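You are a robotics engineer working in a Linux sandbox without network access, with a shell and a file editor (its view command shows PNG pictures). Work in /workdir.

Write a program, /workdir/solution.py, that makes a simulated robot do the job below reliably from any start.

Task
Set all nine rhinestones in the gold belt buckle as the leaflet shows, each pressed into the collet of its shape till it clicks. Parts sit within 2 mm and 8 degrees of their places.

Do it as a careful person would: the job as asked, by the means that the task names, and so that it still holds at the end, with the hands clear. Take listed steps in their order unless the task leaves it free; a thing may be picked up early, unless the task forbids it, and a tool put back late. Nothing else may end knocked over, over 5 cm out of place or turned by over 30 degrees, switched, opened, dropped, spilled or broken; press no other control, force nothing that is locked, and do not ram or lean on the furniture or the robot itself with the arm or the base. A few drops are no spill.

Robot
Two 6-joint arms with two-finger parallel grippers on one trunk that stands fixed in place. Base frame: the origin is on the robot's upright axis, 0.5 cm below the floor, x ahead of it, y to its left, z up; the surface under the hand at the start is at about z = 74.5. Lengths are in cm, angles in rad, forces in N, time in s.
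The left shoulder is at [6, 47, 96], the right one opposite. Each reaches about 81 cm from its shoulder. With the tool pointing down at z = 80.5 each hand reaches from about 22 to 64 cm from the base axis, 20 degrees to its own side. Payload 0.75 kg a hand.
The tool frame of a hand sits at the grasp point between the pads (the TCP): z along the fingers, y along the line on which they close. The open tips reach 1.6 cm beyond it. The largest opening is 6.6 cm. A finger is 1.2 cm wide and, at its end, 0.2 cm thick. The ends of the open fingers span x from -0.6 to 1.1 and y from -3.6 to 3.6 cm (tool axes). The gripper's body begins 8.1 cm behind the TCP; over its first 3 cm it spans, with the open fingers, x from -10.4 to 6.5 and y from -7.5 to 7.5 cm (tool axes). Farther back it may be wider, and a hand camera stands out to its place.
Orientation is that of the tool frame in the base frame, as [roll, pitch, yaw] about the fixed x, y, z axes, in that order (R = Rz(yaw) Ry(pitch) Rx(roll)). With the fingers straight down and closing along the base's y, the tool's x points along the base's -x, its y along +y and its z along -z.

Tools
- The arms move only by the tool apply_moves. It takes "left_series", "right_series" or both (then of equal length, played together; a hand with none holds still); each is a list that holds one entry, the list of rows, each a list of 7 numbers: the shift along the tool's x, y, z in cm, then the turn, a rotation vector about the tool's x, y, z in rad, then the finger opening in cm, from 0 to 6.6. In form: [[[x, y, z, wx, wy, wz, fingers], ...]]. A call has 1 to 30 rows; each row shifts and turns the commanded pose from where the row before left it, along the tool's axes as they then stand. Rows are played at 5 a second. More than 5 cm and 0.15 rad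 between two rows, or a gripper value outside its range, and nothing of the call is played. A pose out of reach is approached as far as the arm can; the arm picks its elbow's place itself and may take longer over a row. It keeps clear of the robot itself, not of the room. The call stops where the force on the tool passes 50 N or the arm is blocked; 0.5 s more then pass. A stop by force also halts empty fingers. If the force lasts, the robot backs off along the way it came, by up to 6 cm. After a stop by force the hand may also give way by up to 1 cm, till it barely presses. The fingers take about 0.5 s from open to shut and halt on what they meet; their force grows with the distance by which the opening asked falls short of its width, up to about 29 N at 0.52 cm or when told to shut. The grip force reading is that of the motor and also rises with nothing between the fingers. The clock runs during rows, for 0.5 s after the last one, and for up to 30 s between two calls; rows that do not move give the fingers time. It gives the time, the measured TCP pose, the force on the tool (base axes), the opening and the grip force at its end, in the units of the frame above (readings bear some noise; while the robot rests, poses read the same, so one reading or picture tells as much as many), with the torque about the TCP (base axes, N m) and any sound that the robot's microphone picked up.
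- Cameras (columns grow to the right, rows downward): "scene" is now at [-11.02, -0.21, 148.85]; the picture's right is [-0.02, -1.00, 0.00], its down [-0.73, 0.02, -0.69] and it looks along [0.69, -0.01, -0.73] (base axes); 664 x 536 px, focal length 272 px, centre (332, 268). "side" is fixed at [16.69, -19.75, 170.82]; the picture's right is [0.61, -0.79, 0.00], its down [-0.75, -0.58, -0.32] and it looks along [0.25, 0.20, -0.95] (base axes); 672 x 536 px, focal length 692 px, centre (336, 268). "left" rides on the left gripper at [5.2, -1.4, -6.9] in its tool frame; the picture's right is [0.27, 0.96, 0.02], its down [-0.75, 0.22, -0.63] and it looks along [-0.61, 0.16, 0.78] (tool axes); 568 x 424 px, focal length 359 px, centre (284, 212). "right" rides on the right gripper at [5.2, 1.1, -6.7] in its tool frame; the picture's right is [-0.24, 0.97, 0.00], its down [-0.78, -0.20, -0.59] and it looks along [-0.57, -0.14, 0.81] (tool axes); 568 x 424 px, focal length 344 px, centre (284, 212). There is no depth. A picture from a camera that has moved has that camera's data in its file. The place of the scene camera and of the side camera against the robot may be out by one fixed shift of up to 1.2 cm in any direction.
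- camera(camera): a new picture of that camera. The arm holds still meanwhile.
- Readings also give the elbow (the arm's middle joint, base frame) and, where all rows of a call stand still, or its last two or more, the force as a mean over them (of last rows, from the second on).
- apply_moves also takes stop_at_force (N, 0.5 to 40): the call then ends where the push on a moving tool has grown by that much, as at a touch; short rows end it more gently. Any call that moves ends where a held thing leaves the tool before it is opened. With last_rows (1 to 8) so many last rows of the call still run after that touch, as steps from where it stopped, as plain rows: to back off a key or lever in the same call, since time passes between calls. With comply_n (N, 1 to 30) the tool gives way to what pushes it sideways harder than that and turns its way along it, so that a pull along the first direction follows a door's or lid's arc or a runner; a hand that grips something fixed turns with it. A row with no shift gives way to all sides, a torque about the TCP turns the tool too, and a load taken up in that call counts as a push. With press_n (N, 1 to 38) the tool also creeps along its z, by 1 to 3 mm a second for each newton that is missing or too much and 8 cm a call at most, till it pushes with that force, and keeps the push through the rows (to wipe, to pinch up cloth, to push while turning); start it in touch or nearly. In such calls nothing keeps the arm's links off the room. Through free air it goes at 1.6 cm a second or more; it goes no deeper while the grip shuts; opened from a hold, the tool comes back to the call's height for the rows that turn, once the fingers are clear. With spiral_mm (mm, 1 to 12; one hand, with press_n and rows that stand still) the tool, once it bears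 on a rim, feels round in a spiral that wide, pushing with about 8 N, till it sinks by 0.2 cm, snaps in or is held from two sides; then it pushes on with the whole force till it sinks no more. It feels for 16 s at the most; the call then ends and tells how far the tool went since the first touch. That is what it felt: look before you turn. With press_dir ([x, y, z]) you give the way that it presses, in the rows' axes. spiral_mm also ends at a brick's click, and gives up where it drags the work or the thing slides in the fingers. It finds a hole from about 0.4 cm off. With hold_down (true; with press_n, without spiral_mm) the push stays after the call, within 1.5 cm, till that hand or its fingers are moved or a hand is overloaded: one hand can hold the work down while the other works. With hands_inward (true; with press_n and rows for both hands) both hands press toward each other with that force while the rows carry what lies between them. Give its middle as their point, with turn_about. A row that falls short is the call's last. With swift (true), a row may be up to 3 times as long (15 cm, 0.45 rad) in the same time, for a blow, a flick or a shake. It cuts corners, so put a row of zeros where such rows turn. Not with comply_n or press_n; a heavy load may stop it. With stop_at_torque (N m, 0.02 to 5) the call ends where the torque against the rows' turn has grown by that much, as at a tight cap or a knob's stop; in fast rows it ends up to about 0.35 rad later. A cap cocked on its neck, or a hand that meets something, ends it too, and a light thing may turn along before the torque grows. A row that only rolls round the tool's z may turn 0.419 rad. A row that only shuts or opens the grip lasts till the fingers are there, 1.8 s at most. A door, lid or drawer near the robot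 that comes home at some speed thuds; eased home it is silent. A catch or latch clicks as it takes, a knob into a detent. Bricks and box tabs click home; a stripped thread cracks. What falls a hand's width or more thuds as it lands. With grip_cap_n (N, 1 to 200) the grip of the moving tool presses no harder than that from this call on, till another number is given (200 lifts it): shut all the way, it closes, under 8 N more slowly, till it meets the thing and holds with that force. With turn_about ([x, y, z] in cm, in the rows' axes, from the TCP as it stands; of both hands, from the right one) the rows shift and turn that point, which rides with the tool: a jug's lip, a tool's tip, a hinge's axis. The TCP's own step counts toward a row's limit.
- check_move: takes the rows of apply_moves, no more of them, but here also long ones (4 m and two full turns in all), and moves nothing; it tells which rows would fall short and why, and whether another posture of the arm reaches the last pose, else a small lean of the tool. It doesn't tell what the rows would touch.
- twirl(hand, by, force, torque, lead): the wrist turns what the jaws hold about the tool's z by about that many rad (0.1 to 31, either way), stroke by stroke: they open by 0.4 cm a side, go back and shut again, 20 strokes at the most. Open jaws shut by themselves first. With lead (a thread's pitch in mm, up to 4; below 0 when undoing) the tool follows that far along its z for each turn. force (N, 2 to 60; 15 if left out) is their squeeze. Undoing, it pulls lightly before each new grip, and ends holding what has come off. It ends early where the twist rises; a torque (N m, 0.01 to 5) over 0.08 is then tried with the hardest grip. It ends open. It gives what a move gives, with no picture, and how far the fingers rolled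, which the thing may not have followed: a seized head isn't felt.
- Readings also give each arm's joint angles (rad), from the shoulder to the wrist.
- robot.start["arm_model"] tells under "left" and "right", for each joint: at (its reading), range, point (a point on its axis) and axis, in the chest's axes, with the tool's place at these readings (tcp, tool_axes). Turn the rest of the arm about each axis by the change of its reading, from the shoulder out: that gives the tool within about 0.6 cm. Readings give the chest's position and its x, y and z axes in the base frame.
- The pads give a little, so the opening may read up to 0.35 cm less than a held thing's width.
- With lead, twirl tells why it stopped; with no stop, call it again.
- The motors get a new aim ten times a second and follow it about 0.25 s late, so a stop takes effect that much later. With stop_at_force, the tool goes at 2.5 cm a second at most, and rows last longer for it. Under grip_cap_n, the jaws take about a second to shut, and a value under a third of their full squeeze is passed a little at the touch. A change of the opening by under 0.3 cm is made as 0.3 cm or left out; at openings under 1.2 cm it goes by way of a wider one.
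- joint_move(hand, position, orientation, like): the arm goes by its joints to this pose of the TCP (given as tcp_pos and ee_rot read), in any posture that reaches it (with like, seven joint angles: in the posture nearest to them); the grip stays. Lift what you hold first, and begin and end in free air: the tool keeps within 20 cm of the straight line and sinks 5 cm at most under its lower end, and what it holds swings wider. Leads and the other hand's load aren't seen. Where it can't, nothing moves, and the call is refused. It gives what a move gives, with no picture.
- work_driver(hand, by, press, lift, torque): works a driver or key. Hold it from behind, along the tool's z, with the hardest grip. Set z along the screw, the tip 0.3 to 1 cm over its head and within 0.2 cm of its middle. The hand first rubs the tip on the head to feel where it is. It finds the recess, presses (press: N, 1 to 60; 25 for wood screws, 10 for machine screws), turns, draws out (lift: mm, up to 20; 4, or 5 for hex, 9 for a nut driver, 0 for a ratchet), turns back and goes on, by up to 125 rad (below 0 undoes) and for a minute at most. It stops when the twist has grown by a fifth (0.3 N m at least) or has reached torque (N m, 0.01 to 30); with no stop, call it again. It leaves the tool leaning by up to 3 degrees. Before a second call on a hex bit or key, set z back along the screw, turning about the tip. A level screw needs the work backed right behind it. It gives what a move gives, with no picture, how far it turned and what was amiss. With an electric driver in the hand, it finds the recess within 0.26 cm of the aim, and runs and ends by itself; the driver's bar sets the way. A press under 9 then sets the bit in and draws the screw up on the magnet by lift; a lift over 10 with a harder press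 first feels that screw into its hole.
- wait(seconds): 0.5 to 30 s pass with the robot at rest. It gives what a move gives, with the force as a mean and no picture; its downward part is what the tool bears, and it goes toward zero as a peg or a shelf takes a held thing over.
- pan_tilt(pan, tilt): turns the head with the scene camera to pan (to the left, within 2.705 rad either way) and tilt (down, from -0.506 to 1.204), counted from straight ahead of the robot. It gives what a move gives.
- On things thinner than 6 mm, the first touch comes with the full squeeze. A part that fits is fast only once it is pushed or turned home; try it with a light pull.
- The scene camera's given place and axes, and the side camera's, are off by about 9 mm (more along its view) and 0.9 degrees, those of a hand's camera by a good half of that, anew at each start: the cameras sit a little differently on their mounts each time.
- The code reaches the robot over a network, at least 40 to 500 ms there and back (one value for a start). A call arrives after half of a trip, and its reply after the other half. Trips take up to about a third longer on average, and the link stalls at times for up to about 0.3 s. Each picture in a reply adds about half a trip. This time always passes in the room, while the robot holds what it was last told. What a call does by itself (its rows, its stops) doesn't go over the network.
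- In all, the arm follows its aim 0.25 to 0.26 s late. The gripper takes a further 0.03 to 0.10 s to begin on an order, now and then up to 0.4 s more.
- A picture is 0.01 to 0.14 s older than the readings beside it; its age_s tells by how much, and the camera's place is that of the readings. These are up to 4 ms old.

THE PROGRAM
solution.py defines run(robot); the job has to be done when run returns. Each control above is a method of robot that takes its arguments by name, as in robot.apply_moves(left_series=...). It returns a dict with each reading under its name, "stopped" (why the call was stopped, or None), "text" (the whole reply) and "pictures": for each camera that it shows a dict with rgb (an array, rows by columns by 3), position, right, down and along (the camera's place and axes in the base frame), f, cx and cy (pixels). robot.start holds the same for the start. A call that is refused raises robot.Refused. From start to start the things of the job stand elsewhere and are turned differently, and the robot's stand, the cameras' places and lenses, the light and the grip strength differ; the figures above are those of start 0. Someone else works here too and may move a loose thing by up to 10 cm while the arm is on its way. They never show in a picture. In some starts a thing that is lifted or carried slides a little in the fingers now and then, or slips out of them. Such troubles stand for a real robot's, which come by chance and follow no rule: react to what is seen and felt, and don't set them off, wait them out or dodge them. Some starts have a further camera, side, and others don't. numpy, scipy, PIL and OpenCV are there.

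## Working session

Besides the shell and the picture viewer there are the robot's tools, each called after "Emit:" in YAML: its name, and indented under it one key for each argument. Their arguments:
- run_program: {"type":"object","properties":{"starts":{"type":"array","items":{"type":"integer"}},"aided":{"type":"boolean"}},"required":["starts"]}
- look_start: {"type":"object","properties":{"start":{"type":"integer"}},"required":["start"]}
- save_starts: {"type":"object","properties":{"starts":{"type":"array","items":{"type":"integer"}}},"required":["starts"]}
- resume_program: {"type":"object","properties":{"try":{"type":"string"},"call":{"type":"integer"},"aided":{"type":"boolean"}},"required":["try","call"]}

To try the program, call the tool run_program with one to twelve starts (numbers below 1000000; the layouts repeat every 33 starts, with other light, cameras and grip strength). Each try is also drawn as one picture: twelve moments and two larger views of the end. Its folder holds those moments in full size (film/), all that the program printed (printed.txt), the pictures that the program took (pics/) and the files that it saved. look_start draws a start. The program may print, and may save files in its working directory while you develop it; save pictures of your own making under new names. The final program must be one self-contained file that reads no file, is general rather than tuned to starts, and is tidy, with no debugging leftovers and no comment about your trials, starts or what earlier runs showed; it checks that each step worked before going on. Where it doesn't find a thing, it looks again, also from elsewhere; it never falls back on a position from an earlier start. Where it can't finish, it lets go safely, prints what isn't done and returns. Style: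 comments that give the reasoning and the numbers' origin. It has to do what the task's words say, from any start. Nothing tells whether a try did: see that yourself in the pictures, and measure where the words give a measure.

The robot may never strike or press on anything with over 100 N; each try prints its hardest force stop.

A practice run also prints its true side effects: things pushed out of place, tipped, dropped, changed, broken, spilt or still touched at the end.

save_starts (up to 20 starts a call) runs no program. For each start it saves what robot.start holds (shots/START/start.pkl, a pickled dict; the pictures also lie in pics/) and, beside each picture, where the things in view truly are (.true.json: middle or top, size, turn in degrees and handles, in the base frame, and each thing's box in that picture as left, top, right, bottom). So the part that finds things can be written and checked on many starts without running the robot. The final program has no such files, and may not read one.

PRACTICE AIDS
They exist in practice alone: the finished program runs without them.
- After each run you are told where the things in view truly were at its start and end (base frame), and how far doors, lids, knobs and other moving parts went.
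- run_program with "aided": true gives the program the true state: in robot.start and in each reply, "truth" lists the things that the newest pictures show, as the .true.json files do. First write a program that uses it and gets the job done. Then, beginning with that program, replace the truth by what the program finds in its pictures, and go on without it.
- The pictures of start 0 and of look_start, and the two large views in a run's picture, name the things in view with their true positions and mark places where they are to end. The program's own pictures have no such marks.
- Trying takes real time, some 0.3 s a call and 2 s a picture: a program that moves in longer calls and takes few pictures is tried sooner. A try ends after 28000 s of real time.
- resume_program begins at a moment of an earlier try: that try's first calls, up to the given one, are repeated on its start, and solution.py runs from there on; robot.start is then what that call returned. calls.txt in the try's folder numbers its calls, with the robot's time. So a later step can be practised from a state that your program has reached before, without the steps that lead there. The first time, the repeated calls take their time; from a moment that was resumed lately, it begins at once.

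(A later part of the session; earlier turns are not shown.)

```bash
cd /workdir && cat src/60_arm.py
```

```text
# ---------------------------------------------------------------------------
# An arm. Its joints are soft and have friction, so each order is the wanted
# angle plus what the joint will trail by (from orders against readings).
# ---------------------------------------------------------------------------

FRICTION = np.array([0.005, 0.014, 0.007, 0.006, 0.006, 0.005])
STIFFNESS = np.array([100.0, 220.0, 170.0, 60.0, 80.0, 30.0])  # N m per rad
JOINT_ENDS = np.array([[-3.04, -1.8, 0.33, -3.04, 0.1, -3.04], [3.04, 1.218, 3.1, 3.04, 2.19, 3.04]])
OPEN = 6.6
HOVER = 3.5  # the height from which a hand comes down to its work
MOUNT_SPREAD = [0.4] * 3 + [0.01] * 3  # the stated errors of a hand camera's place
JOINT_SPREAD = [0.02] * 3 + [0.05] * 3  # of a joint's zero: the tool is 2 to 6 degrees off in all


class Setback(Exception):
    """A step didn't work out; the job looks again and goes on from what it sees."""


def leeway(q):
    """How far the joints are from the ends of their use: the elbow stays bent, and the
    wrist away from straight. The shoulder's end is what limits the reach on the table."""
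    if q is None:
        return -1.0
    return min(1.21 - q[1], q[2] - 0.5, 2.3 - abs(q[3]), q[4] - 0.25, 2.1 - q[4], 2.97 - abs(q[5]))


class Arm:
    def __init__(self, robot, side):
        self.robot, self.side = robot, side
        self.clicked = False  # a stone's click was heard since this was last cleared
        self.read(robot.start)
        self.aim = forward(side, self.joints)  # the pose last ordered
        self.grip = OPEN  # the opening last ordered
        self.offsets = np.zeros(6)  # true joint angles minus read ones
        self.trim = np.array([0, 0.005, -0.007, 0, 0, 0])  # what descents need besides; it is learnt as they go
        self.casts = []
        self.given_mount = inverse(self.aim) @ Picture(robot.camera(camera=side)["pictures"][side], 1).pose
        self.mount = self.given_mount
        self.parked = False
        self.cap = 200

    def read(self, reply):
        pose = shift(*reply[self.side + "_tcp_pos"])
        pose[:3, :3] = Rotation.from_euler("xyz", reply[self.side + "_ee_rot"]).as_matrix()
        self.joints = joints_for(self.side, pose)
        self.opening = reply[self.side + "_opening"]
        self.force = np.array(reply.get(self.side + "_mean force", reply[self.side + "_contact_force"]))
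        self.clicked |= "snap" in str(reply.get("heard"))
        self.reply = reply
        dev_read(self, reply)  #DEV

    def tool_at(self, q):
        return forward(self.side, q + self.offsets)

    @property
    def tool(self):
        return self.tool_at(self.joints)

    def solve(self, tool):
        """The joint readings at which the tool truly has that pose; None if too far."""
        q = joints_for(self.side, tool)
        return None if q is None else q - self.offsets

    def sag(self, q):
        """The part of the arm's weight that its motors don't make up for."""
        wrist = carry(forward(self.side, q), [0, 0, -HAND])
        return np.array([0, -0.027 * apart(wrist, SHOULDER[self.side]) / 55, -0.006, 0, -0.002, 0])

    def rows_to(self, goal):
        """Rows from the last order to goal. The robot rounds them, so the same
        rounding is made here, and what it leaves over goes into the next row."""
        way = as_vector(inverse(self.aim) @ goal)
        rows = []
        for left in range(1 + int(max(np.linalg.norm(way[:3]) / 4.9, np.linalg.norm(way[3:]) / 0.145)), 0, -1):
            step = as_vector(inverse(self.aim) @ goal) / left
            step = np.r_[step[:3].round(2), step[3:].round(3)]
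            self.aim = self.aim @ as_pose(step)
            rows.append([*step.tolist(), round(float(self.grip), 2)])
        return rows

    def send(self, rows, **options):
        """Plays rows; tells why they were stopped, if they were."""
        for first in range(0, len(rows), 30):
            try:
                self.read(self.robot.apply_moves(**{self.side + "_series": [rows[first:first + 30]]}, **options))
            except self.robot.Refused as refusal:
                return str(refusal)
            if self.reply["stopped"]:
                return self.reply["stopped"]
        return None

    def order(self, angles):
        """Orders joint angles, one set a row, and lets the arm come to rest."""
        poses = [forward(self.side, np.clip(q + self.sag(q), *JOINT_ENDS)) for q in [*angles, angles[-1], angles[-1]]]
        stopped = self.send([row for pose in poses for row in self.rows_to(pose)])
        dev_order(self, angles)  #DEV
        if stopped:
            # It isn't known how far the rows got: go up, and order a pose outright.
            self.aim = forward(self.side, self.joints)
            self.send(self.rows_to(shift(z=7) @ self.aim))
            self.reset_aim()
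            raise Setback(f"the {self.side} arm stopped: {stopped}")

    def reset_aim(self):
        """Rows only add to the robot's aim; a joint move sets it, so it is known again."""
        try:
            self.read(self.robot.joint_move(
                hand=self.side, position=self.aim[:3, 3].tolist(), like=self.reply[self.side + "_joint angles"],
                orientation=Rotation.from_matrix(self.aim[:3, :3]).as_euler("xyz").tolist()))
        except self.robot.Refused as refusal:
            print(f"The {self.side} arm goes on from the aim that it has: {refusal}")

    def between(self, a, b):
        """Joint angles from a to b, at 2.5 cm and 0.12 rad a row: gentle on a held stone."""
        way = np.linalg.norm((self.tool_at(a) - self.tool_at(b))[:3, 3])
        return np.linspace(a, b, 2 + int(max(way / 2.5, np.linalg.norm(b - a) / 0.12)))[1:]

    def through(self, corners):
        """Moves through sets of joint angles, pausing at each, as the arm follows 0.25 s late."""
        angles = []
        for a, b in zip([self.joints, *corners], corners):
            if np.abs(b - a).max() > 0.015:
                leg = self.between(a, b) + FRICTION * np.clip((b - a) / 0.004, -1, 1)
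                angles += [*leg, leg[-1]]
        if angles:
            self.order(angles)

        self.grip = opening
        rows = [[0, 0, 0, 0, 0, 0, round(float(opening), 2)]] * 4  # the fingers may start 0.5 s late
        if self.send(rows, grip_cap_n=self.cap):
            self.aim = forward(self.side, self.joints)

    @property
    def holding(self):
        return self.grip == 0 and self.opening > 0.7

    def over(self, goal, height):
        """The tool pose with the fingertips straight over their place at goal. The hand
        swings about the tips on the way, 2 degrees a cm, so that every joint slides one
        way all through a descent: then friction holds each back alike every time."""
        tip = carry(goal, TIP)
        frame = shift(*tip) @ about(2, np.arctan2(*(tip - SHOULDER[self.side])[1::-1]))
        return frame @ as_pose(np.array([0, 0, 1, 0.02, -0.025, 0]) * height) @ inverse(frame) @ goal

    def angles_over(self, goal, height):
        q = self.solve(self.over(goal, height))
        if leeway(q) < -0.1:
            raise Setback("the place is out of reach")
        return q

    def drag(self, goal):
        return FRICTION * np.sign(self.angles_over(goal, 0) - self.angles_over(goal, 1))

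    def descend(self, goal, heights):
        """Goes down through heights over goal; first up, if the hand is under the first."""
        line = [self.angles_over(goal, height) + self.trim for height in heights]
        angles = [q + self.drag(goal) for q in line]
        if self.miss(goal)[2] < heights[0] - 0.5:
            angles = [line[0] - self.drag(goal)] * 3 + angles
        self.order(angles)

    def lift(self, goal):
        self.through([self.angles_over(goal, HOVER)])

    def miss(self, goal):
        return carry(self.tool, TIP) - carry(goal, TIP)

    def settle(self, goal, aside, above, attempts=6):
        """Repeats a descent, mending its orders, till it ends that near to goal."""
        for attempt in range(attempts):
            self.descend(goal, [1.5, 1.0, 0.5, 0.0])
            miss = self.miss(goal)
            log("  settle", attempt, miss, (self.trim * 1000).round())  #DEV
            if np.hypot(*miss[:2]) < aside * (1 + 0.15 * attempt) and abs(miss[2]) < above:
                return
            # Descents scatter by 0.04 cm, so a small miss is mended only by half.
            gain = 0.9 if np.linalg.norm(miss) > 0.15 else 0.5
            self.trim = np.clip(self.trim + gain * (self.angles_over(goal, 0) - self.joints), -0.025, 0.025)

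    def land(self, goal, height, aside):
        """Settles at height over goal and goes on to 0.1 cm under it: a touch of about 1 N."""
        above = shift(z=height) @ goal
        self.settle(above, aside, 0.1)
        self.descend(above, np.linspace(0, -height - 0.1, 4)[1:])

    def torques(self, point, force):
        """The joint torques (N m) with which the hand exerts force at point."""
        local = carry(inverse(self.tool), point)
        moved = np.array([carry(self.tool_at(self.joints + turn), local) for turn in 1e-4 * np.eye(6)])
        return (moved - point) @ force / 1e-4 / 100

    def press(self, goal, corner):
        """Having landed at goal, presses straight down with a corner of the fingers, 3 N harder
        at a time, till a click is heard or 40 N are felt. A lower order alone would push
        sideways as hard as down, so each joint is wound up by its own share of the load."""
        slack = self.joints + self.drag(goal) / 2 + self.trim
        per_newton = self.torques(carry(self.tool, corner), [0, 0, -1]) / STIFFNESS
        for force in range(5, 45, 3):
            self.order([slack + force * per_newton])
            log("  press", force, self.force, carry(self.tool, corner) - carry(goal, corner))  #DEV
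            slid = apart(carry(self.tool, corner), carry(goal, corner)) > 0.5
            if self.clicked or slid or np.linalg.norm(self.force) > 40:
                break
        self.order([slack + share * force * per_newton for share in (0.6, 0.3, 0.0)])

    def photograph(self):
        reply = self.robot.camera(camera=self.side)
        self.clicked |= "snap" in str(reply.get("heard"))
        data = reply["pictures"][self.side]
        self.casts.append(colour_cast(data["rgb"]))
        picture = Picture(data, np.median(self.casts, axis=0).astype(np.float32))
        picture.pose = self.tool @ self.mount
        for sign in (-1, 1):
            picture.hide(carry(self.tool, finger(self.opening, sign)))
        dev_photo(self, picture, data)  #DEV
        return picture


def calibrate(arms, views, buckle):
    """Finds the joints' zeros and the cameras' mounts with which all views agree on one
    level buckle, and sets them. views: [(arm, joint readings, the pose of a buckle of
    scale 1 in the camera's axes)]. Gives the buckle's pose and scale, and each view's miss."""
    spread = np.array((JOINT_SPREAD + MOUNT_SPREAD) * len(arms) + [3, 3, 3, 0.1, 0.03])

    def unpack(x):
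        x = x * spread
        parts = {arm: (p[:6], as_pose(p[6:]) @ arm.given_mount) for arm, p in zip(arms, x[:-5].reshape(-1, 12))}
        return parts, buckle @ shift(*x[-5:-2]) @ about(2, x[-2]), 1 + x[-1]

    def misses(x):
        parts, pose, scale = unpack(x)
        return np.array([as_vector(inverse(pose) @ forward(arm.side, joints + parts[arm][0]) @ parts[arm][1]
                                   @ shift(*(scale - 1) * seen[:3, 3]) @ seen) * [1, 1, 1, 10, 10, 10]
                         for arm, joints, seen in views])

    # A view is good to about 0.04 cm and 0.004 rad.
    x = least_squares(lambda x: np.r_[misses(x).ravel() / 0.04, x], np.zeros(len(spread)),
                      loss="soft_l1", f_scale=1.5, ftol=1e-5).x
    parts, pose, scale = unpack(x)
    for arm in arms:
        arm.offsets, arm.mount = parts[arm]
    return pose, scale, np.linalg.norm(misses(x), axis=1)
```

```bash
cd /workdir && cat src/70_bench.py
```

```text
# ---------------------------------------------------------------------------
# What is known of the bench, and ways and views that keep clear of it
# ---------------------------------------------------------------------------

HEADINGS = np.radians(np.arange(0, 360, 15))


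class Stone:
    def __init__(self, kind, middle):
        self.kind, self.pose = kind, shift(*middle - MIDDLE)
        self.measured = False  # else only its place is known, roughly
        self.doubts = 0  # grows when it can't be taken or doesn't look like a stone
        self.relays = 0  # how often it was laid down to be taken anew
        self.presses = 0  # how often it was pressed in vain where it lies
        self.tried = []  # the tool poses from which it was viewed, gripped or pressed there

    @property
    def middle(self):
        return carry(self.pose, MIDDLE)

    def staleness(self, tool):
        """A cost on poses within about 2 cm and 0.4 rad of tried ones, so that tries differ."""
        return sum(2 * np.exp(-(((tool - tried) / [0.6, 0.6, 0.6, 2]) ** 2).sum()) for tried in self.tried)


class Bench:
    def __init__(self, buckle, leaflet):
        self.buckle, self.scale = buckle, 1.0
        self.leaflet = shift(*-buckle[:3, 3]) @ leaflet  # from the buckle: the scene camera's error drops out
        self.loose = []
        self.filled = {}  # place: the stone that clicked in there

    @property
    def centre(self):
        return self.buckle[:3, 3]

    @property
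    def table(self):
        return self.centre[2] - FACE_HEIGHT * self.scale

    def collet(self, place):
        return self.buckle @ shift(*np.multiply(place, self.scale))

    def free_places(self, kind):
        return [place for place in kind.places if place not in self.filled]

    def on_block(self, point):
        return (np.abs(carry(inverse(self.buckle), point)[:2]) < BLOCK * self.scale).all()

    def gap(self, points, but=None):
        """The least distance of points from the things on the table; below zero inside one.
        Each thing is a box, given by its top face's pose and half sides."""
        boxes = [(self.buckle, BLOCK * self.scale),
                 (self.buckle @ shift(z=WALL / 2), CUTS.max((0, 1))[:2] * self.scale),
                 (shift(*self.centre) @ self.leaflet @ about(0, LEAFLET_SLOPE) @ shift(0, 15, 1), (23, 16)),
                 (shift(z=84), (19, 100)),  # the robot's own stand
                 (shift(*self.centre + [0, -82, 18]), (40, 30))]  # the bead stems of the work next door
        low, high = points.min(0) - 4, points.max(0) + 4
        for stone in [*self.loose, *self.filled.values()]:
            middle = stone.middle
            if stone is not but and (low < middle).all() and (middle < high).all():
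                half = stone.kind.foot.max(0) * self.scale
                boxes.append((shift(*middle + [0, 0, STONE_HEIGHT] - MIDDLE) @ about(2, yaw_of(stone.pose)),
                              half if stone.measured and tilt_of(stone.pose) < 0.3 else half.max()))
        local = np.concatenate([(points - top[:3, 3]) @ top[:3, :3] for top, _ in boxes])
        halves = np.repeat([half * np.ones(2) for _, half in boxes], len(points), axis=0)
        x, y, z = *(np.abs(local[:, :2]) - halves).T, local[:, 2]
        outside = np.sqrt(np.maximum(x, 0) ** 2 + np.maximum(y, 0) ** 2 + np.maximum(z, 0) ** 2)
        return (outside + np.minimum(np.maximum(np.maximum(x, y), z), 0)).min()

    def clearance(self, tool, opening, but=None):
        """The hand's gap; its body keeps 0.3 cm more. The body also stays over the stones'
        boards (1.1 cm high) and, beyond 28 cm from the buckle, over the beads next door."""
        body = carry(tool, BODY)
        floor = self.table + np.where(apart(body.T, self.centre) < 28, 1.1, 3.2)
        return min(self.gap(carry(tool, np.r_[finger(opening, 1), finger(opening, -1)]), but),
                   min(self.gap(body, but), (body[:, 2] - floor).min()) - 0.3)

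    def in_sight(self, eye, point, but=None):
        return self.gap(point + unit(eye - point) * np.arange(1.5, 14.0, 0.4)[:, None], but) > 0.5

    def relay_spot(self, but):
        """The place in front of the block, between the boards, that is farthest from other stones."""
        others = [stone.middle for stone in self.loose if stone is not but]
        spots = carry(self.buckle, [(u, v, -FACE_HEIGHT * self.scale)
                                    for u in (0, -2, 2, -4, 4) for v in (-13, -11, -15)])
        return max(spots, key=lambda spot: min([5] + [apart(spot, other) for other in others]))


def route(bench, arm, goal, opening):
    """Joint angles to go through: up, across and down to the tool pose goal. It goes as low as
    is clear, so that a stone that slips hasn't far to fall, and back from the leaflet if need be."""
    ends = [arm.joints, arm.solve(goal)]
    if ends[1] is None:
        raise Setback("the place is out of reach")

    def raised(q, level, back):
        tool = arm.tool_at(q)
        moved = arm.solve(shift(-back, 0, max(0, bench.table + level - tool[2, 3])) @ tool)
        return None if moved is None else np.r_[moved[:5], q[5]]

    def clear(q):
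        tool = arm.tool_at(q)  # 3.3 cm is over anything loose that hasn't been seen
        return carry(tool, TIP)[2] > bench.table + 3.3 and bench.clearance(tool, opening) > 1.3

    for level, back in sorted(itertools.product((0, 6, 8, 10, 13, 16, 20, 25, 31), (0, 5, 10)), key=sum):
        corners = [raised(ends[0], level, 0), raised(ends[0], level, back),
                   raised(ends[1], level, back), raised(ends[1], level, 0)]
        if min(map(leeway, corners)) > -0.07 and all(
                clear(q) for a, b in zip(corners, corners[1:]) for q in [a, *arm.between(a, b)]):
            return [*corners, ends[1]]
    raise Setback("there is no clear way")


def viewpoints(bench, arm, point, distance, cost, but=None):
    """The tool poses from which the hand's camera sees point over its open fingers, from distance or
    a little farther, the cheapest first. cost takes the pose, its joint angles and the view's direction."""
    ray = arm.mount[:3, :3] @ unit(np.array([0.0, -0.17, 1.0]))
    views = []
    for angles in itertools.product(HEADINGS, np.arange(-0.75, 0.95, 0.15), np.arange(-0.6, 0.7, 0.3)):
        aimed = shift(*point) @ pointing(*angles)
        for farther in (0, 3, 7):
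            tool = aimed @ shift(*-(arm.mount[:3, 3] + (distance + farther) * ray))
            q = arm.solve(tool)
            if leeway(q) > 0.07:
                views.append((cost(tool, q, tool[:3, :3] @ ray) + 0.25 * farther + angles[2] ** 2, tool))
    for _, tool in sorted(views, key=lambda view: view[0]):
        if (carry(tool, finger(OPEN, np.sign(-tool[2, 1])))[:, 2].min() > bench.table + 3.3
                and bench.clearance(tool, OPEN) > 1.5 and bench.in_sight(carry(tool, arm.mount[:3, 3]), point, but)):
            yield tool


# ---------------------------------------------------------------------------
# Choosing grips. Costs weigh risks against each other: about 1 is a small
# one, and from 3 on it is better to lay the stone down and take it anew.
# ---------------------------------------------------------------------------


def strain(bench, arm, tool, opening, but):
    """The cost of working at a tool pose: it grows within 0.15 rad of a
    joint's end and within 0.25 cm of anything, and steeply beyond."""
    room = leeway(arm.solve(tool))
    if room > -0.05:
        room = min(room, leeway(arm.solve(arm.over(tool, HOVER))) + 0.03)
    if room <= -0.05:
        return 100 - 100 * room
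    gap = bench.clearance(tool, opening, but)
    return 6 * max(0.0, 0.15 - room) + 400 * max(0.0, -room) + 30 * max(0.0, 0.25 - gap) ** 2


def low_corner(turn, full=0.44):
    """The point of the fingers' end that leads the way down: its lower corner once
    the end slopes by full, else a point between that and its middle."""
    return TIP - [0.475 * np.clip(turn[2, 0] / full, -1, 1), 0, 0]


class Grip:
    """The hand on a stone that lies at pose, turned as pointing() tells. The fingers' ends are
    along from the stone's middle and raised over the ground; open, they have spare room."""

    def __init__(self, bench, kind, pose, heading, lean, roll=0.0, along=0.0, raised=0.25, spare=0.9):
        turn, level = pointing(heading, lean, roll), about(2, heading)
        corners = carry(level.T @ pose, kind.corners * bench.scale)
        low, high = corners.min(0), corners.max(0)
        self.width = (high[1] - low[1]) / np.cos(roll)
        self.opening = self.width + spare
        x, y, z = (low + high) / 2
        z = max(low[2] + raised + self.width / 2 * abs(np.sin(roll)), z - 0.6)
        self.tool = shift(*carry(level, [x + along, y, z])) @ turn @ shift(*-low_corner(turn))


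def plan_setting(bench, arms, stone):
    """The cheapest way to take a flat-lying stone by two opposite sides and to put it into
    a free collet with the same grip: (cost, arm, grip, the collet's place, the turn in it)."""
    kind, plans = stone.kind, []

    def rated(arm, pose, angle, lean):
        grip = Grip(bench, kind, pose, yaw_of(pose) + angle + np.pi / 2, lean)
        return strain(bench, arm, grip.tool, grip.opening, stone) + stone.staleness(grip.tool), grip

    for arm, (angle, cost), lean in itertools.product(arms, kind.faces, np.radians(np.arange(-42, 43, 6))):
        taking, grip, taken = min(((*rated(arm, stone.pose, angle + turn, lean), turn) for turn in kind.turns),
                                  key=lambda way: way[0])
        putting, place, put = min((rated(arm, bench.collet(place) @ shift(z=PROUD), angle + turn, lean)[0], place, turn)
                                  for place in bench.free_places(kind) for turn in kind.turns)
        # Leaning, a finger lies on the stone with only a corner.
        plans.append((taking + putting + cost + 3 * (lean - 0.1) ** 2, arm, grip, place, put - taken))
    return min(plans, key=lambda plan: plan[0])


def plan_relay(bench, arm, stone, spot):
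    """The cheapest way to fetch a stone to spot with any grip at all, and to lay it down there
    as nearly on its back as can be: (cost, arm, grip, the tool's turn for laying it down)."""
    kind = stone.kind
    turns, laying = [], []
    for heading, lean, roll in itertools.product(HEADINGS, np.arange(-0.75, 0.8, 0.125), (-0.25, 0, 0.25)):
        turns.append(pointing(heading, lean, roll))
        tool = shift(*spot + [0, 0, 0.2]) @ turns[-1] @ shift(*-low_corner(turns[-1]))
        laying.append(strain(bench, arm, tool, 3.5, stone) + lean ** 2 + 10 * roll ** 2)
    upward, laying = np.array(turns)[:, 2, :3], np.array(laying)
    sides = [(about(2, angle + turn)[:3, 0], cost) for angle, cost in kind.faces for turn in kind.turns]
    sides.append((np.array([0.0, 0.0, 1.0]), 0.5))

    def rated(x):
        _, lean, roll, along, raised, spare = x
        grip = Grip(bench, kind, stone.pose, *x)
        held = grip.tool[:3, :3].T @ stone.pose[:3, :3]
        # Let go, a stone falls on its back from 35 degrees of tilt, and on its face from 105.
        costs = laying + np.interp(np.degrees(np.arccos(np.clip(upward @ held[:, 2], -1, 1))),
                                   [0, 22, 40, 95, 115], [0, 0.7, 12, 13, 25])
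        skew = min(cost + 6 * (1 - (held[1] @ normal) ** 2) for normal, cost in sides)
        hold = lean ** 2 + 10 * roll ** 2 + 10 * along ** 2 + 12 * (raised - 0.1) ** 2 + 6 * (spare - 0.9) ** 2
        taking = strain(bench, arm, grip.tool, grip.opening, stone) + stone.staleness(grip.tool)
        return taking + skew + hold + costs.min(), arm, grip, turns[costs.argmin()]

    def total(x):
        return rated(x)[0]

    grid = itertools.product(HEADINGS, np.arange(-0.8, 0.9, 0.16), np.arange(-0.6, 0.7, 0.3), [0], [0.15], [0.8])
    bounds = [(-1, 7), (-0.95, 0.95), (-0.75, 0.75), (-0.5, 0.5), (0.05, 0.6), (0.45, 0.9)]
    steps = np.r_[np.zeros((1, 6)), 0.08 * np.eye(6)]
    found = [minimize(total, x, method="Nelder-Mead", bounds=bounds,
                      options={"initial_simplex": x + steps, "maxfev": 400}).x for x in sorted(grid, key=total)[:4]]
    log("relay", arm.side, [(round(total(x), 1), x.round(2)) for x in found])  #DEV
    return rated(min(found, key=total))


def plan_pressing(bench, arms, stone):
    """The cheapest (cost, arm, tool's turn) to press on a stone's top with the shut fingers. They
    lean, so that it is known which corner bears, and the shoulder keeps 0.1 rad to wind up."""
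    top, plans = stone.middle + [0, 0, STONE_HEIGHT] - MIDDLE, []
    for arm, heading, lean in itertools.product(arms, HEADINGS, np.arange(0.25, 0.8, 0.08)):
        turn = pointing(heading, lean)
        tool = shift(*top) @ turn @ shift(*-low_corner(turn, 0.1))
        cost = strain(bench, arm, tool, 0.0, stone) + stone.staleness(tool) + 3 * lean ** 2
        plans.append((cost + 30 * max(0.0, arm.solve(tool)[1] - 1.1) if cost < 100 else cost, arm, turn))
    return min(plans, key=lambda plan: plan[0])
```

```bash
cd /workdir && cat src/80_job.py; cat dev/hooks.py dev/ed.py
```

```text
# ---------------------------------------------------------------------------
# The job
# ---------------------------------------------------------------------------

DOWN = np.array([0.0, 0.0, -1.0])


class Job:
    def __init__(self, robot):
        self.robot = robot
        self.arms = [Arm(robot, side) for side in SHOULDER]
        self.bench = None

    # ----- getting about

    def travel(self, arm, tool, opening):
        corners = route(self.bench, arm, tool, max(arm.opening, opening)) if self.bench else [arm.solve(tool)]
        if opening > arm.grip:  # the fingers open only once they are clear
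            arm.through(corners[:1])
        arm.grip = opening
        arm.through(corners)

    def park(self, arm):
        """Takes a hand high up in front of its shoulder, out of the view and the other's way."""
        if not arm.parked:
            self.travel(arm, shift(30, 0.9 * SHOULDER[arm.side][1], 105) @ pointing(np.pi, 0), arm.grip)
            arm.reset_aim()
            arm.parked = True

    def go(self, arm, tool, opening):
        for other in self.arms:
            if other is not arm:
                self.park(other)
        arm.parked = False
        self.travel(arm, tool, opening)

    def nearest_arm(self, point):
        return min(self.arms, key=lambda arm: apart(point, SHOULDER[arm.side]) + 3 * arm.parked)

    def photograph(self, arm):
        picture = arm.photograph()
        for stone in self.bench.filled.values():
            picture.hide(carry(stone.pose, 1.05 * self.bench.scale * stone.kind.corners))
        return picture

    def look_at(self, arm, point, distance, slant=0.0, off=DOWN, stone=None):
        """A picture of point, looking as nearly as can be at the angle slant to the direction off."""
        def cost(tool, q, direction):
            return (8 * abs(np.arccos(direction @ off * 0.9999) - slant) + 0.5 * np.linalg.norm(q - arm.joints)
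                    + (stone.staleness(tool) if stone else 0))

        for tool in viewpoints(self.bench, arm, point, distance, cost, stone):
            if stone:
                stone.tried.append(tool)
            self.go(arm, tool, OPEN)
            return self.photograph(arm)
        raise Setback("there is no view of the place")

    # ----- finding the buckle, and the arms' errors

    def find_bench(self):
        for arm in self.arms:
            self.park(arm)
        for pan, tilt in ((0, 0.9), (0.3, 0.8), (-0.3, 0.8), (0, 1.05)):
            self.robot.pan_tilt(pan=pan, tilt=tilt)
            data = self.robot.camera(camera="scene")["pictures"]["scene"]
            picture = Picture(data, colour_cast(data["rgb"]))
            buckle = spot_buckle(picture, 74.0 + FACE_HEIGHT)  # the table's stated height, good to 1 cm
            if buckle is not None:
                self.bench = Bench(buckle, spot_leaflet(picture, buckle))
                log("bench", buckle[:3, 3], self.bench.leaflet[:3, 3], np.degrees(yaw_of(self.bench.leaflet)))  #DEV
                return
        raise Setback("the buckle isn't to be seen")

    def view_buckle(self, arm, views):
        """Takes a picture of the whole buckle, and calibrates anew if it could be measured."""
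        bench = self.bench
        picture = arm.photograph()
        for guess in (bench.buckle, spot_buckle(picture, bench.centre[2])):
            if guess is None:
                continue
            guess = lock_on_buckle(picture, guess, bench.scale)
            pose = fit_buckle(picture, guess, bench.scale, [1] * 3 + [0.1] * 3, 40)
            if pose is not None:
                seen = inverse(picture.pose) @ pose
                seen[:3, 3] /= bench.scale
                views.append((arm, arm.joints, seen))
                bench.buckle, bench.scale, misses = calibrate(self.arms, views, bench.buckle)
                log("calibrated", len(views), bench.buckle[:3, 3], bench.scale, misses.round(2))  #DEV
                return

    def measure_arms(self):
        """Views the buckle with each hand from ten postures, each as unlike the others as can be."""
        bench, views, tried = self.bench, [], []

        def cost(_, q, direction):
            novelty = min((np.linalg.norm((q - other) * [1, 1, 1, 1, 1, 0.5]) for other in tried), default=0)
            shows_walls = 0.45 < np.arccos(direction @ DOWN) < 0.95
            return 0.08 * np.linalg.norm(q - arm.joints) - novelty + 10 * (not shows_walls or abs(q[3]) > 1.5)

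        for arm in sorted(self.arms, key=lambda arm: -apart(bench.centre, SHOULDER[arm.side])):
            tried.clear()
            # The first view is from far off: till then the hand may be 3 cm from where it is read.
            for distance in [21] + [15, 18] * 8:
                tool = next(viewpoints(bench, arm, bench.centre, distance, cost), None)
                if tool is not None:
                    tried.append(arm.solve(tool))
                    self.go(arm, tool, OPEN)
                    self.view_buckle(arm, views)
                if sum(view[0] is arm for view in views) == 10:
                    break
            log("arm", arm.side, np.degrees(arm.offsets), arm.mount[:3, 3])  #DEV
            if sum(view[0] is arm for view in views) < 4:
                raise Setback(f"the {arm.side} camera couldn't measure the buckle")

    def refit_buckle(self, picture):
        """Mends the buckle's place from a near picture: it has 1 mm of play in its block."""
        bench = self.bench
        pose = fit_buckle(picture, bench.buckle, bench.scale, [0.15, 0.15, 0.05, 0.005, 0.005, 0.015], 24)
        if pose is not None:
            bench.buckle = shift(*pose[:2, 3], bench.centre[2]) @ about(2, yaw_of(pose))

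    # ----- finding the stones

    def note_stones(self, picture):
        """Adds to the loose stones whatever has a stone's colour and about its size."""
        bench = self.bench
        for kind in KINDS:
            for pixel, area, _ in blobs(picture, kind):
                point = picture.on_level(pixel, bench.centre[2] + MIDDLE[2])
                if not bench.on_block(point):
                    point = picture.on_level(pixel, bench.table + 0.9)  # between table and board
                size = area / picture.pixels_per_cm(point) ** 2 / kind.area
                x, y, _ = carry(inverse(bench.leaflet), point - bench.centre)
                drawn = y > 0.5 and abs(x) < 23
                if not 0.4 < size < 3 or drawn or apart(point, bench.centre) > 44:
                    continue
                if not any(stone.kind is kind and apart(stone.middle, point) < 1.5 for stone in bench.loose):
                    bench.loose.append(Stone(kind, point))
                    log("noted", kind.name, point, size)  #DEV

    def search(self, point, slant=0.0):
        """Notes the stones round a point of the table; the picture covers 40 by 20 cm."""
        point = np.array([max(point[0], 30), point[1], self.bench.table + 3.5])
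        try:
            self.note_stones(self.look_at(self.nearest_arm(point), point, 24, slant))
        except Setback as setback:
            print("Left out a view:", setback)

    def survey(self, slant):
        """Looks over the table round the buckle."""
        side = 1 if self.arms[1].parked else -1
        for row, y in enumerate(side * np.array([26, 9, -9, -26])):
            for x in (-15, -1, 11)[::(-1) ** row]:
                self.search(self.bench.centre + [x, y, 0], slant)

    def sight(self, picture, stone, within):
        """The picture and the outline of the patch of a stone's colour that is
        nearest to where it should show; None if there is none within that many cm."""
        bench = self.bench
        if stone.middle[2] < bench.centre[2] and not bench.on_block(stone.middle):
            picture.hide(carry(bench.buckle, at_height(mirrored(*BLOCK * bench.scale), 0)))
        scale = picture.pixels_per_cm(stone.middle)
        expected = picture.project(stone.middle)
        patches = [(np.linalg.norm(pixel - expected) / scale, pixels)
                   for pixel, area, pixels in blobs(picture, stone.kind) if area > 0.3 * stone.kind.area * scale ** 2]
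        off, pixels = min(patches, key=lambda patch: patch[0], default=(np.inf, None))
        outline = outline_of(picture, pixels) if off < within else []
        dev_sight(picture, stone, outline)  #DEV
        return (picture, outline) if len(outline) >= 12 else None

    def measure_stone(self, arm, stone):
        """Finds how a loose stone lies, from above and from the side."""
        bench, name = self.bench, stone.kind.name
        picture = self.look_at(arm, stone.middle, 14, stone=stone)
        above = self.sight(picture, stone, 3.0)
        if not above:
            bench.loose.remove(stone)
            self.search(stone.middle)
            raise Setback(f"the {name} stone isn't where it was")
        pixel = above[1].mean(0)
        stone.pose = shift(*picture.on_level(pixel, stone.middle[2]) - stone.middle) @ stone.pose
        # Its neighbours' places matter to the grip, so they are taken anew from this near picture.
        bench.loose = [other for other in bench.loose
                       if other is stone or other.doubts or apart(other.middle, stone.middle) > 4.5]
        self.note_stones(picture)
        aside = self.sight(self.look_at(arm, stone.middle, 14, 1.0, picture.rays(pixel), stone), stone, 3.0)
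        pose, misfit = fit_lying_stone(stone.kind, bench.scale, [above, aside]) if aside else (None, np.inf)
        if aside: dev_fit(self, "measure", stone.kind, pose, [above, aside], misfit)  #DEV
        if misfit > 1.2:  # stones fit to half a pixel
            stone.doubts += 1
            raise Setback(f"what looked like a {name} stone shows another shape")
        stone.pose, stone.measured = pose, True
        bench.loose = [other for other in bench.loose if other is stone or apart(other.middle, stone.middle) > 1.1]
        if bench.on_block(stone.middle):
            self.refit_buckle(aside[0])

    # ----- moving a stone

    def take(self, arm, stone, grip):
        """Shuts the fingers on a loose stone. Gives the tool's goal there."""
        bench, goal = self.bench, grip.tool
        stone.tried.append(goal)
        self.go(arm, arm.over(goal, HOVER), grip.opening)
        arm.settle(shift(z=1.4) @ goal, 0.1, 0.15)
        # A last look, unless the block or a finger is in the way: someone may have moved it.
        picture = self.photograph(arm)
        if (bench.in_sight(picture.pose[:3, 3], stone.middle, stone)
                and not sample(picture.hidden, picture.project([stone.middle]), 0).any()):
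            sight = self.sight(picture, stone, 0.8)
            if not sight:
                raise Setback(f"the {stone.kind.name} stone isn't under the fingers")
            pose, misfit = fit_stone(stone.kind, bench.scale, [sight], stone.pose, [0.1, 0.1, 0.02, 0, 0, 0.02])
            dev_fit(self, "before", stone.kind, pose, [sight], misfit)  #DEV
            if misfit < 1.2:
                goal, stone.pose = pose @ inverse(stone.pose) @ goal, pose
        trim = arm.trim
        arm.settle(goal, 0.1, 0.08, attempts=3)
        if arm.miss(goal)[2] > 0.4:
            arm.trim = trim
            raise Setback("a finger met something beside the stone")
        arm.set_grip(0.0)
        log("gripped", arm.opening, grip.width, arm.miss(goal), arm.force, arm.joints)  #DEV
        if not arm.holding:
            raise Setback("the fingers didn't shut on the stone")
        return goal

    def move(self, arm, stone, grip, deliver):
        """Takes a stone, has deliver(held) bring it down somewhere, and lets go. held is its pose
        in the tool's axes; deliver gives it back mended. If that fails, the stone is put back."""
        origin = self.take(arm, stone, grip)
        held = inverse(arm.tool) @ stone.pose
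        held[1, 3] -= carry(held, MIDDLE)[1]  # the fingers centre it
        self.bench.loose.remove(stone)
        try:
            arm.lift(origin)
            self.check_hold(arm)
            held = deliver(held)
            stone.tried, stone.presses = [], 0
        except Setback:
            if arm.holding:
                self.lower(arm, origin)
            raise
        finally:
            if arm.holding:
                stone.pose = arm.tool @ held
                arm.set_grip(arm.opening + grip.opening - grip.width)
            else:  # it fell: it is to be sought under the hand
                x, y, _ = tip = carry(arm.tool, TIP)
                stone.pose = shift(x, y, self.bench.centre[2] if self.bench.on_block(tip) else self.bench.table)
            stone.measured = False
            self.bench.loose.append(stone)
        arm.lift(arm.tool)

    @staticmethod
    def check_hold(arm):
        if not arm.holding:
            raise Setback("the stone slipped out of the fingers")

    def lower(self, arm, goal):
        self.go(arm, arm.over(goal, HOVER), 0.0)
        self.check_hold(arm)
        arm.land(goal, 0.8, 0.3)

    def measure_held(self, arm, stone, held, picture):
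        """The held stone's pose in the tool's axes: it may have slid or turned between the pads."""
        stone.pose = arm.tool @ held
        sight = self.sight(picture, stone, 1.5)
        if sight:
            # One picture hardly tells depth and tilt, so these are left free only if it did slide.
            (pose, misfit), slid = (fit_stone(stone.kind, self.bench.scale, [sight], stone.pose, spread)
                                    for spread in ([0.05, 0.05, 0.02] + [0.01] * 3, [0.3] * 3 + [0.15] * 3))
            dev_fit(self, "held", stone.kind, pose, [sight], misfit)  #DEV
            dev_fit(self, "slid", stone.kind, slid[0], [sight], slid[1])  #DEV
            log("  moved in hand", as_vector(inverse(stone.pose) @ pose), as_vector(inverse(stone.pose) @ slid[0]))  #DEV
            stone.pose = slid[0] if slid[1] < 0.5 * misfit - 0.15 else pose
        return inverse(arm.tool) @ stone.pose

    def insert(self, arm, stone, grip, place, turn):
        """Brings a stone into the mouth of a collet; let go, it finds its way down to rest."""
        bench = self.bench

        def goal(held):
            return bench.collet(place) @ about(2, turn) @ shift(z=PROUD) @ inverse(held)

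        def deliver(held):
            self.go(arm, arm.over(goal(held), HOVER), 0.0)
            self.check_hold(arm)
            arm.settle(shift(z=1.0) @ goal(held), 0.1, 0.15)
            picture = self.photograph(arm)
            held = self.measure_held(arm, stone, held, picture)
            self.refit_buckle(picture)
            if strain(bench, arm, goal(held), arm.opening, stone) > 12:
                raise Setback("the stone has turned too far in the fingers")
            arm.land(goal(held), 0.35, 0.05)
            log("landed", arm.miss(goal(held)), arm.force)  #DEV
            dev_truth(self, arm, stone, bench.collet(place))  #DEV
            return held

        self.move(arm, stone, grip, deliver)
        self.note_click(arm, stone, place)

    def relay(self, arm, stone, grip, turn, spot):
        """Lays a stone down at spot, with the tool turned so."""
        def deliver(held):
            placed = carry(turn @ held, stone.kind.corners * self.bench.scale)
            fingers = carry(turn, np.r_[finger(arm.opening, 1), finger(arm.opening, -1)])
            lowest = min(placed[:, 2].min(), fingers[:, 2].min() - 0.2)
            self.lower(arm, shift(*spot - [*placed.mean(0)[:2], lowest]) @ turn)
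            return held

        self.move(arm, stone, grip, deliver)
        stone.relays += 1

    # ----- pressing a stone home

    def collet_under(self, stone):
        """The place of the free collet in which a measured stone lies, or None."""
        for place in self.bench.free_places(stone.kind):
            local = inverse(self.bench.collet(place)) @ stone.pose
            x, y, z = carry(local, MIDDLE) - MIDDLE
            aligned = len(stone.kind.turns) > 4 or np.cos(yaw_of(local) - stone.kind.turns).max() > np.cos(0.15)
            if np.hypot(x, y) < 1: log("in collet", x, y, z, np.degrees([yaw_of(local), tilt_of(local)]))  #DEV
            if np.hypot(x, y) < 0.25 and z < 0.6 and tilt_of(local) < 0.3 and aligned:
                return place
        return None

    def note_click(self, arm, stone, place):
        if arm.clicked:
            stone.pose, stone.measured = self.bench.collet(place), True
            self.bench.loose.remove(stone)
            self.bench.filled[place] = stone
            log("CLICK", stone.kind.name, place)  #DEV

    def press(self, stone, place):
        """Presses on the very middle of a stone's top: 3 mm off it, the stone cants and jams."""
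        bench = self.bench
        cost, arm, turn = plan_pressing(bench, self.arms, stone)
        log("pressing", arm.side, cost, np.degrees(np.pi - tilt_of(turn)))  #DEV
        corner = low_corner(turn, 0.1)

        def goal():
            top = carry(bench.collet(place), [0, 0, PROUD + STONE_HEIGHT * bench.scale])
            return shift(*top) @ turn @ shift(*-corner)

        stone.presses += 1
        stone.tried.append(goal())
        self.go(arm, arm.over(goal(), HOVER), 0.0)
        arm.settle(shift(z=1.2) @ goal(), 0.15, 0.2)
        self.refit_buckle(self.photograph(arm))
        arm.land(goal(), 0.35, 0.05)
        arm.press(goal(), corner)
        self.note_click(arm, stone, place)
        arm.lift(goal())
        dev_truth(self, arm, stone, bench.collet(place))  #DEV
        if not arm.clicked:
            raise Setback(f"the {stone.kind.name} stone didn't click")

    # ----- the whole

    def advance(self, stone):
        """Takes a loose stone one step on from how it lies now: presses it home,
        or puts it into a collet, or lays it where it can be taken better."""
        bench, arm = self.bench, self.nearest_arm(stone.middle)
        for each in self.arms:
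            each.clicked = False
        self.measure_stone(arm, stone)
        place = self.collet_under(stone)
        if place is not None and stone.presses < 2:
            self.press(stone, place)
            return
        if tilt_of(stone.pose) < 0.1:
            plan = plan_setting(bench, self.arms, stone)
            bearable = 3 + 2 * stone.relays
            if plan[0] < bearable and plan[1] is not arm:  # each arm is most exact by its own camera
                arm = plan[1]
                self.measure_stone(arm, stone)
                plan = plan_setting(bench, [arm], stone)
            log("direct", plan[0], plan[1].side, plan[3], "lean", np.degrees(np.arcsin(plan[2].tool[2, 0])))  #DEV
            if plan[0] < bearable and tilt_of(stone.pose) < 0.1:
                self.insert(arm, stone, *plan[2:])
                return
        spot = bench.relay_spot(stone)
        cost, arm, grip, turn = min((plan_relay(bench, arm, stone, spot) for arm in self.arms), key=lambda plan: plan[0])
        if cost > 60:
            raise Setback(f"the {stone.kind.name} stone can't be reached")
        self.relay(arm, stone, grip, turn, spot)

    def set_all(self, kind):
        """Fills a kind's collets, nearest stones first: beads like them lie at the work next door."""
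        bench, steps = self.bench, 0
        while bench.free_places(kind) and steps < 16:
            steps += 1
            stones = [stone for stone in bench.loose if stone.kind is kind and stone.doubts < 4]
            if not stones or steps == 10:
                self.survey(0.15 * (steps % 4))
                for stone in bench.loose:
                    stone.doubts = min(stone.doubts, 2)
                continue
            stone = min(stones, key=lambda stone: (
                not bench.on_block(stone.middle), apart(stone.middle, bench.centre) + 8 * stone.doubts))
            try:
                log("== advance", kind.name, stone.middle, "t", _S["t"])  #DEV
                self.advance(stone)
            except Setback as setback:
                print("Trying again:", setback)
                stone.doubts += 1
            if stone in bench.filled.values():
                steps = 0

    def work(self):
        self.find_bench()
        self.measure_arms()
        self.survey(0.0)
        for kind in KINDS:
            self.set_all(kind)

    def finish(self):
        for arm in self.arms:
            self.park(arm)
        for kind in KINDS:
            missing = len(self.bench.free_places(kind) if self.bench else kind.places)
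            if missing:
                print(f"Not done: {missing} of the {kind.name} stones")


def run(robot):
    job = Job(robot)
    try:
        job.work()
    except Setback as setback:
        print("Can't go on:", setback)
    job.finish()




# ===== development hooks =====
import pickle as _pk, builtins as _bi, traceback as _tb, time as _time
np.set_printoptions(precision=3, suppress=True, linewidth=250)
_S = dict(lines=[], truth={}, t=0, orders=[], photos=[], fits=[], tiles=[], calls=0)
def log(*a):
    _S['lines'].append(f"[{_S['calls']}] " + ' '.join(str(round(float(v), 3) if isinstance(v, (float, np.floating)) else v) for v in a))
def print(*a):
    log('PRINT', *a); _bi.print(*a)
def _truth(r):
    if r.get('truth'):
        _S['stones'] = [t for t in r['truth'] if 'rhinestone' in t['name']] or _S.get('stones', [])
        for t in r['truth']: _S['truth'][t['name']] = t
def dev_read(arm, r):
    _S['t'] = r['t']; _truth(r)
    extra = [l for l in r['text'].split('\n') if l.strip() and not l.startswith(('t:', 'left_', 'right_', 'chest', 'head', 'truth', 'left joints', 'right joints'))]
    if extra and _S['calls'] > 2: log('TEXT', ' | '.join(extra)[:300])
def dev_order(arm, angles):
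    _S['orders'].append((_S['calls'], arm.side, np.array(angles), arm.joints, arm.force))
def dev_photo(arm, p, data):
    p.call = _S['calls']
    _S['photos'].append(dict(call=p.call, side=arm.side, pose=p.pose, tool=arm.tool, joints=arm.joints, opening=arm.opening, cast=np.median(arm.casts, axis=0), data={k: v for k, v in data.items() if k != 'rgb'}, stones=_S.get('stones')))
def _near(kind, pt):
    c = [t for t in _S.get('stones', []) if kind.name in t['name']]
    return min(c, key=lambda t: np.linalg.norm(np.array(t['centre']) - pt)) if c else None
def _tile(pic, kind, pose, scale, o, text):
    uv = pic.project(carry(pose, MIDDLE)); w = pic.pixels_per_cm(pose[:3, 3]) * 2.3; N = 190; sc = N / (2 * w)
    im = cv2.warpAffine((255 * (pic.rgb.clip(0, 255) / 255) ** .7).astype(np.uint8), np.array([[1 / sc, 0, uv[0] - w], [0, 1 / sc, uv[1] - w]]), (N, N), flags=cv2.INTER_CUBIC | cv2.WARP_INVERSE_MAP)
    if o is not None:
        cv2.polylines(im, [cv2.convexHull(((pic.project(carry(pose, kind.corners * scale)) - uv + w) * sc * 16).astype(np.int32))], True, (0, 255, 255), 1, cv2.LINE_AA, 4)
        for q in (o - uv + w) * sc: cv2.circle(im, tuple(int(v * 16) for v in q), 12, (255, 255, 255), -1, cv2.LINE_AA, 4)
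    cv2.putText(im, f'{pic.call} {text}', (2, 12), 0, .45, (0, 255, 0), 1); _S['tiles'].append(im)
def dev_fit(job, tag, kind, pose, sights, misfit):
    m = carry(pose, [0, 0, .61]); t = _near(kind, m); per = 360 / len(kind.turns)
    log(tag, kind.name, m.round(2), 'tilt', round(np.degrees(tilt_of(pose)), 1), 'misfit', misfit, *(['| err', (m - t['centre']).round(2), round((np.degrees(yaw_of(pose)) - t['yaw'] + per / 2) % per - per / 2, 1), 'true tilt', t['tilt']] if t else []))
    _S['fits'].append(dict(tag=tag, kind=kind.name, pose=pose, sights=[(p.call, o) for p, o in sights], truth=t, scale=job.bench.scale, misfit=misfit))
    for p, o in sights: _tile(p, kind, pose, job.bench.scale, o, f'{tag} {misfit:.2f}')
def dev_truth(job, arm, stone, seat):
    if 'stones' not in _S: return
    p = arm.photograph(); t = _near(stone.kind, seat[:3, 3]); per = 360 / len(stone.kind.turns)
    log('  TRUE', (np.array(t['centre']) - carry(seat, [0, 0, .61])).round(2), 'yaw', round((t['yaw'] - np.degrees(yaw_of(seat)) + per / 2) % per - per / 2, 1), 'tilt', t['tilt'], t['foot_top_z'])
    _tile(p, stone.kind, seat, 1, None, 'check')
class _Robot:
    def __init__(s, r): s._r = r; s.start = r.start; s.Refused = r.Refused
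    def __getattr__(s, n):
        def f(**k):
            _S['calls'] += 1; r = getattr(s._r, n)(**k); _truth(r); return r
        return f
_run = run
_init = Job.__init__
def _keep(s, robot): _S['job'] = s; _init(s, robot)
Job.__init__ = _keep
def run(robot):
    t0 = _time.process_time()
    try: _run(_Robot(robot))
    except Exception: log(_tb.format_exc()); raise
    finally:
        log('END t', _S['t'], 'cpu', _time.process_time() - t0)
        open('log.txt', 'w').write('\n'.join(_S['lines']) + '\n')
        j = _S['job']; b = j.bench
        _pk.dump(dict(orders=_S['orders'], photos=_S['photos'], fits=_S['fits'], truth=_S['truth'], arms={a.side: (a.offsets, a.mount, a.given_mount) for a in j.arms}, bench=b and (b.buckle, b.scale, b.leaflet)), open('log.pkl', 'wb'))
        T = _S['tiles']
        for k in range(0, len(T), 48):
            t = T[k:k + 48]; t += [t[0] * 0] * (-len(t) % 8)
            cv2.imwrite(f'tiles{k // 48}.png', np.vstack([np.hstack(t[i:i + 8]) for i in range(0, len(t), 8)])[:, :, ::-1])
def dev_sight(picture, stone, outline):
    if len(outline) < 12: _tile(picture, stone.kind, stone.pose, 1, None, 'NOT SEEN')
def sub(f,a,b):
    f='/workdir/'+f; s=open(f).read(); assert s.count(a)==1,(f,a,s.count(a)); open(f,'w').write(s.replace(a,b))
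def between(f,a,b,new):
    f='/workdir/'+f; s=open(f).read(); assert s.count(a)==1,(f,a,s.count(a)); i=s.index(a); j=s.index(b,i); open(f,'w').write(s[:i]+new+s[j:])
GEO,SHP,PIC,BUC,STO,ARM,BEN,JOB=['src/'+n+'.py' for n in '10_geometry 20_shapes 30_picture 40_buckle 50_stonefit 60_arm 70_bench 80_job'.split()]
```

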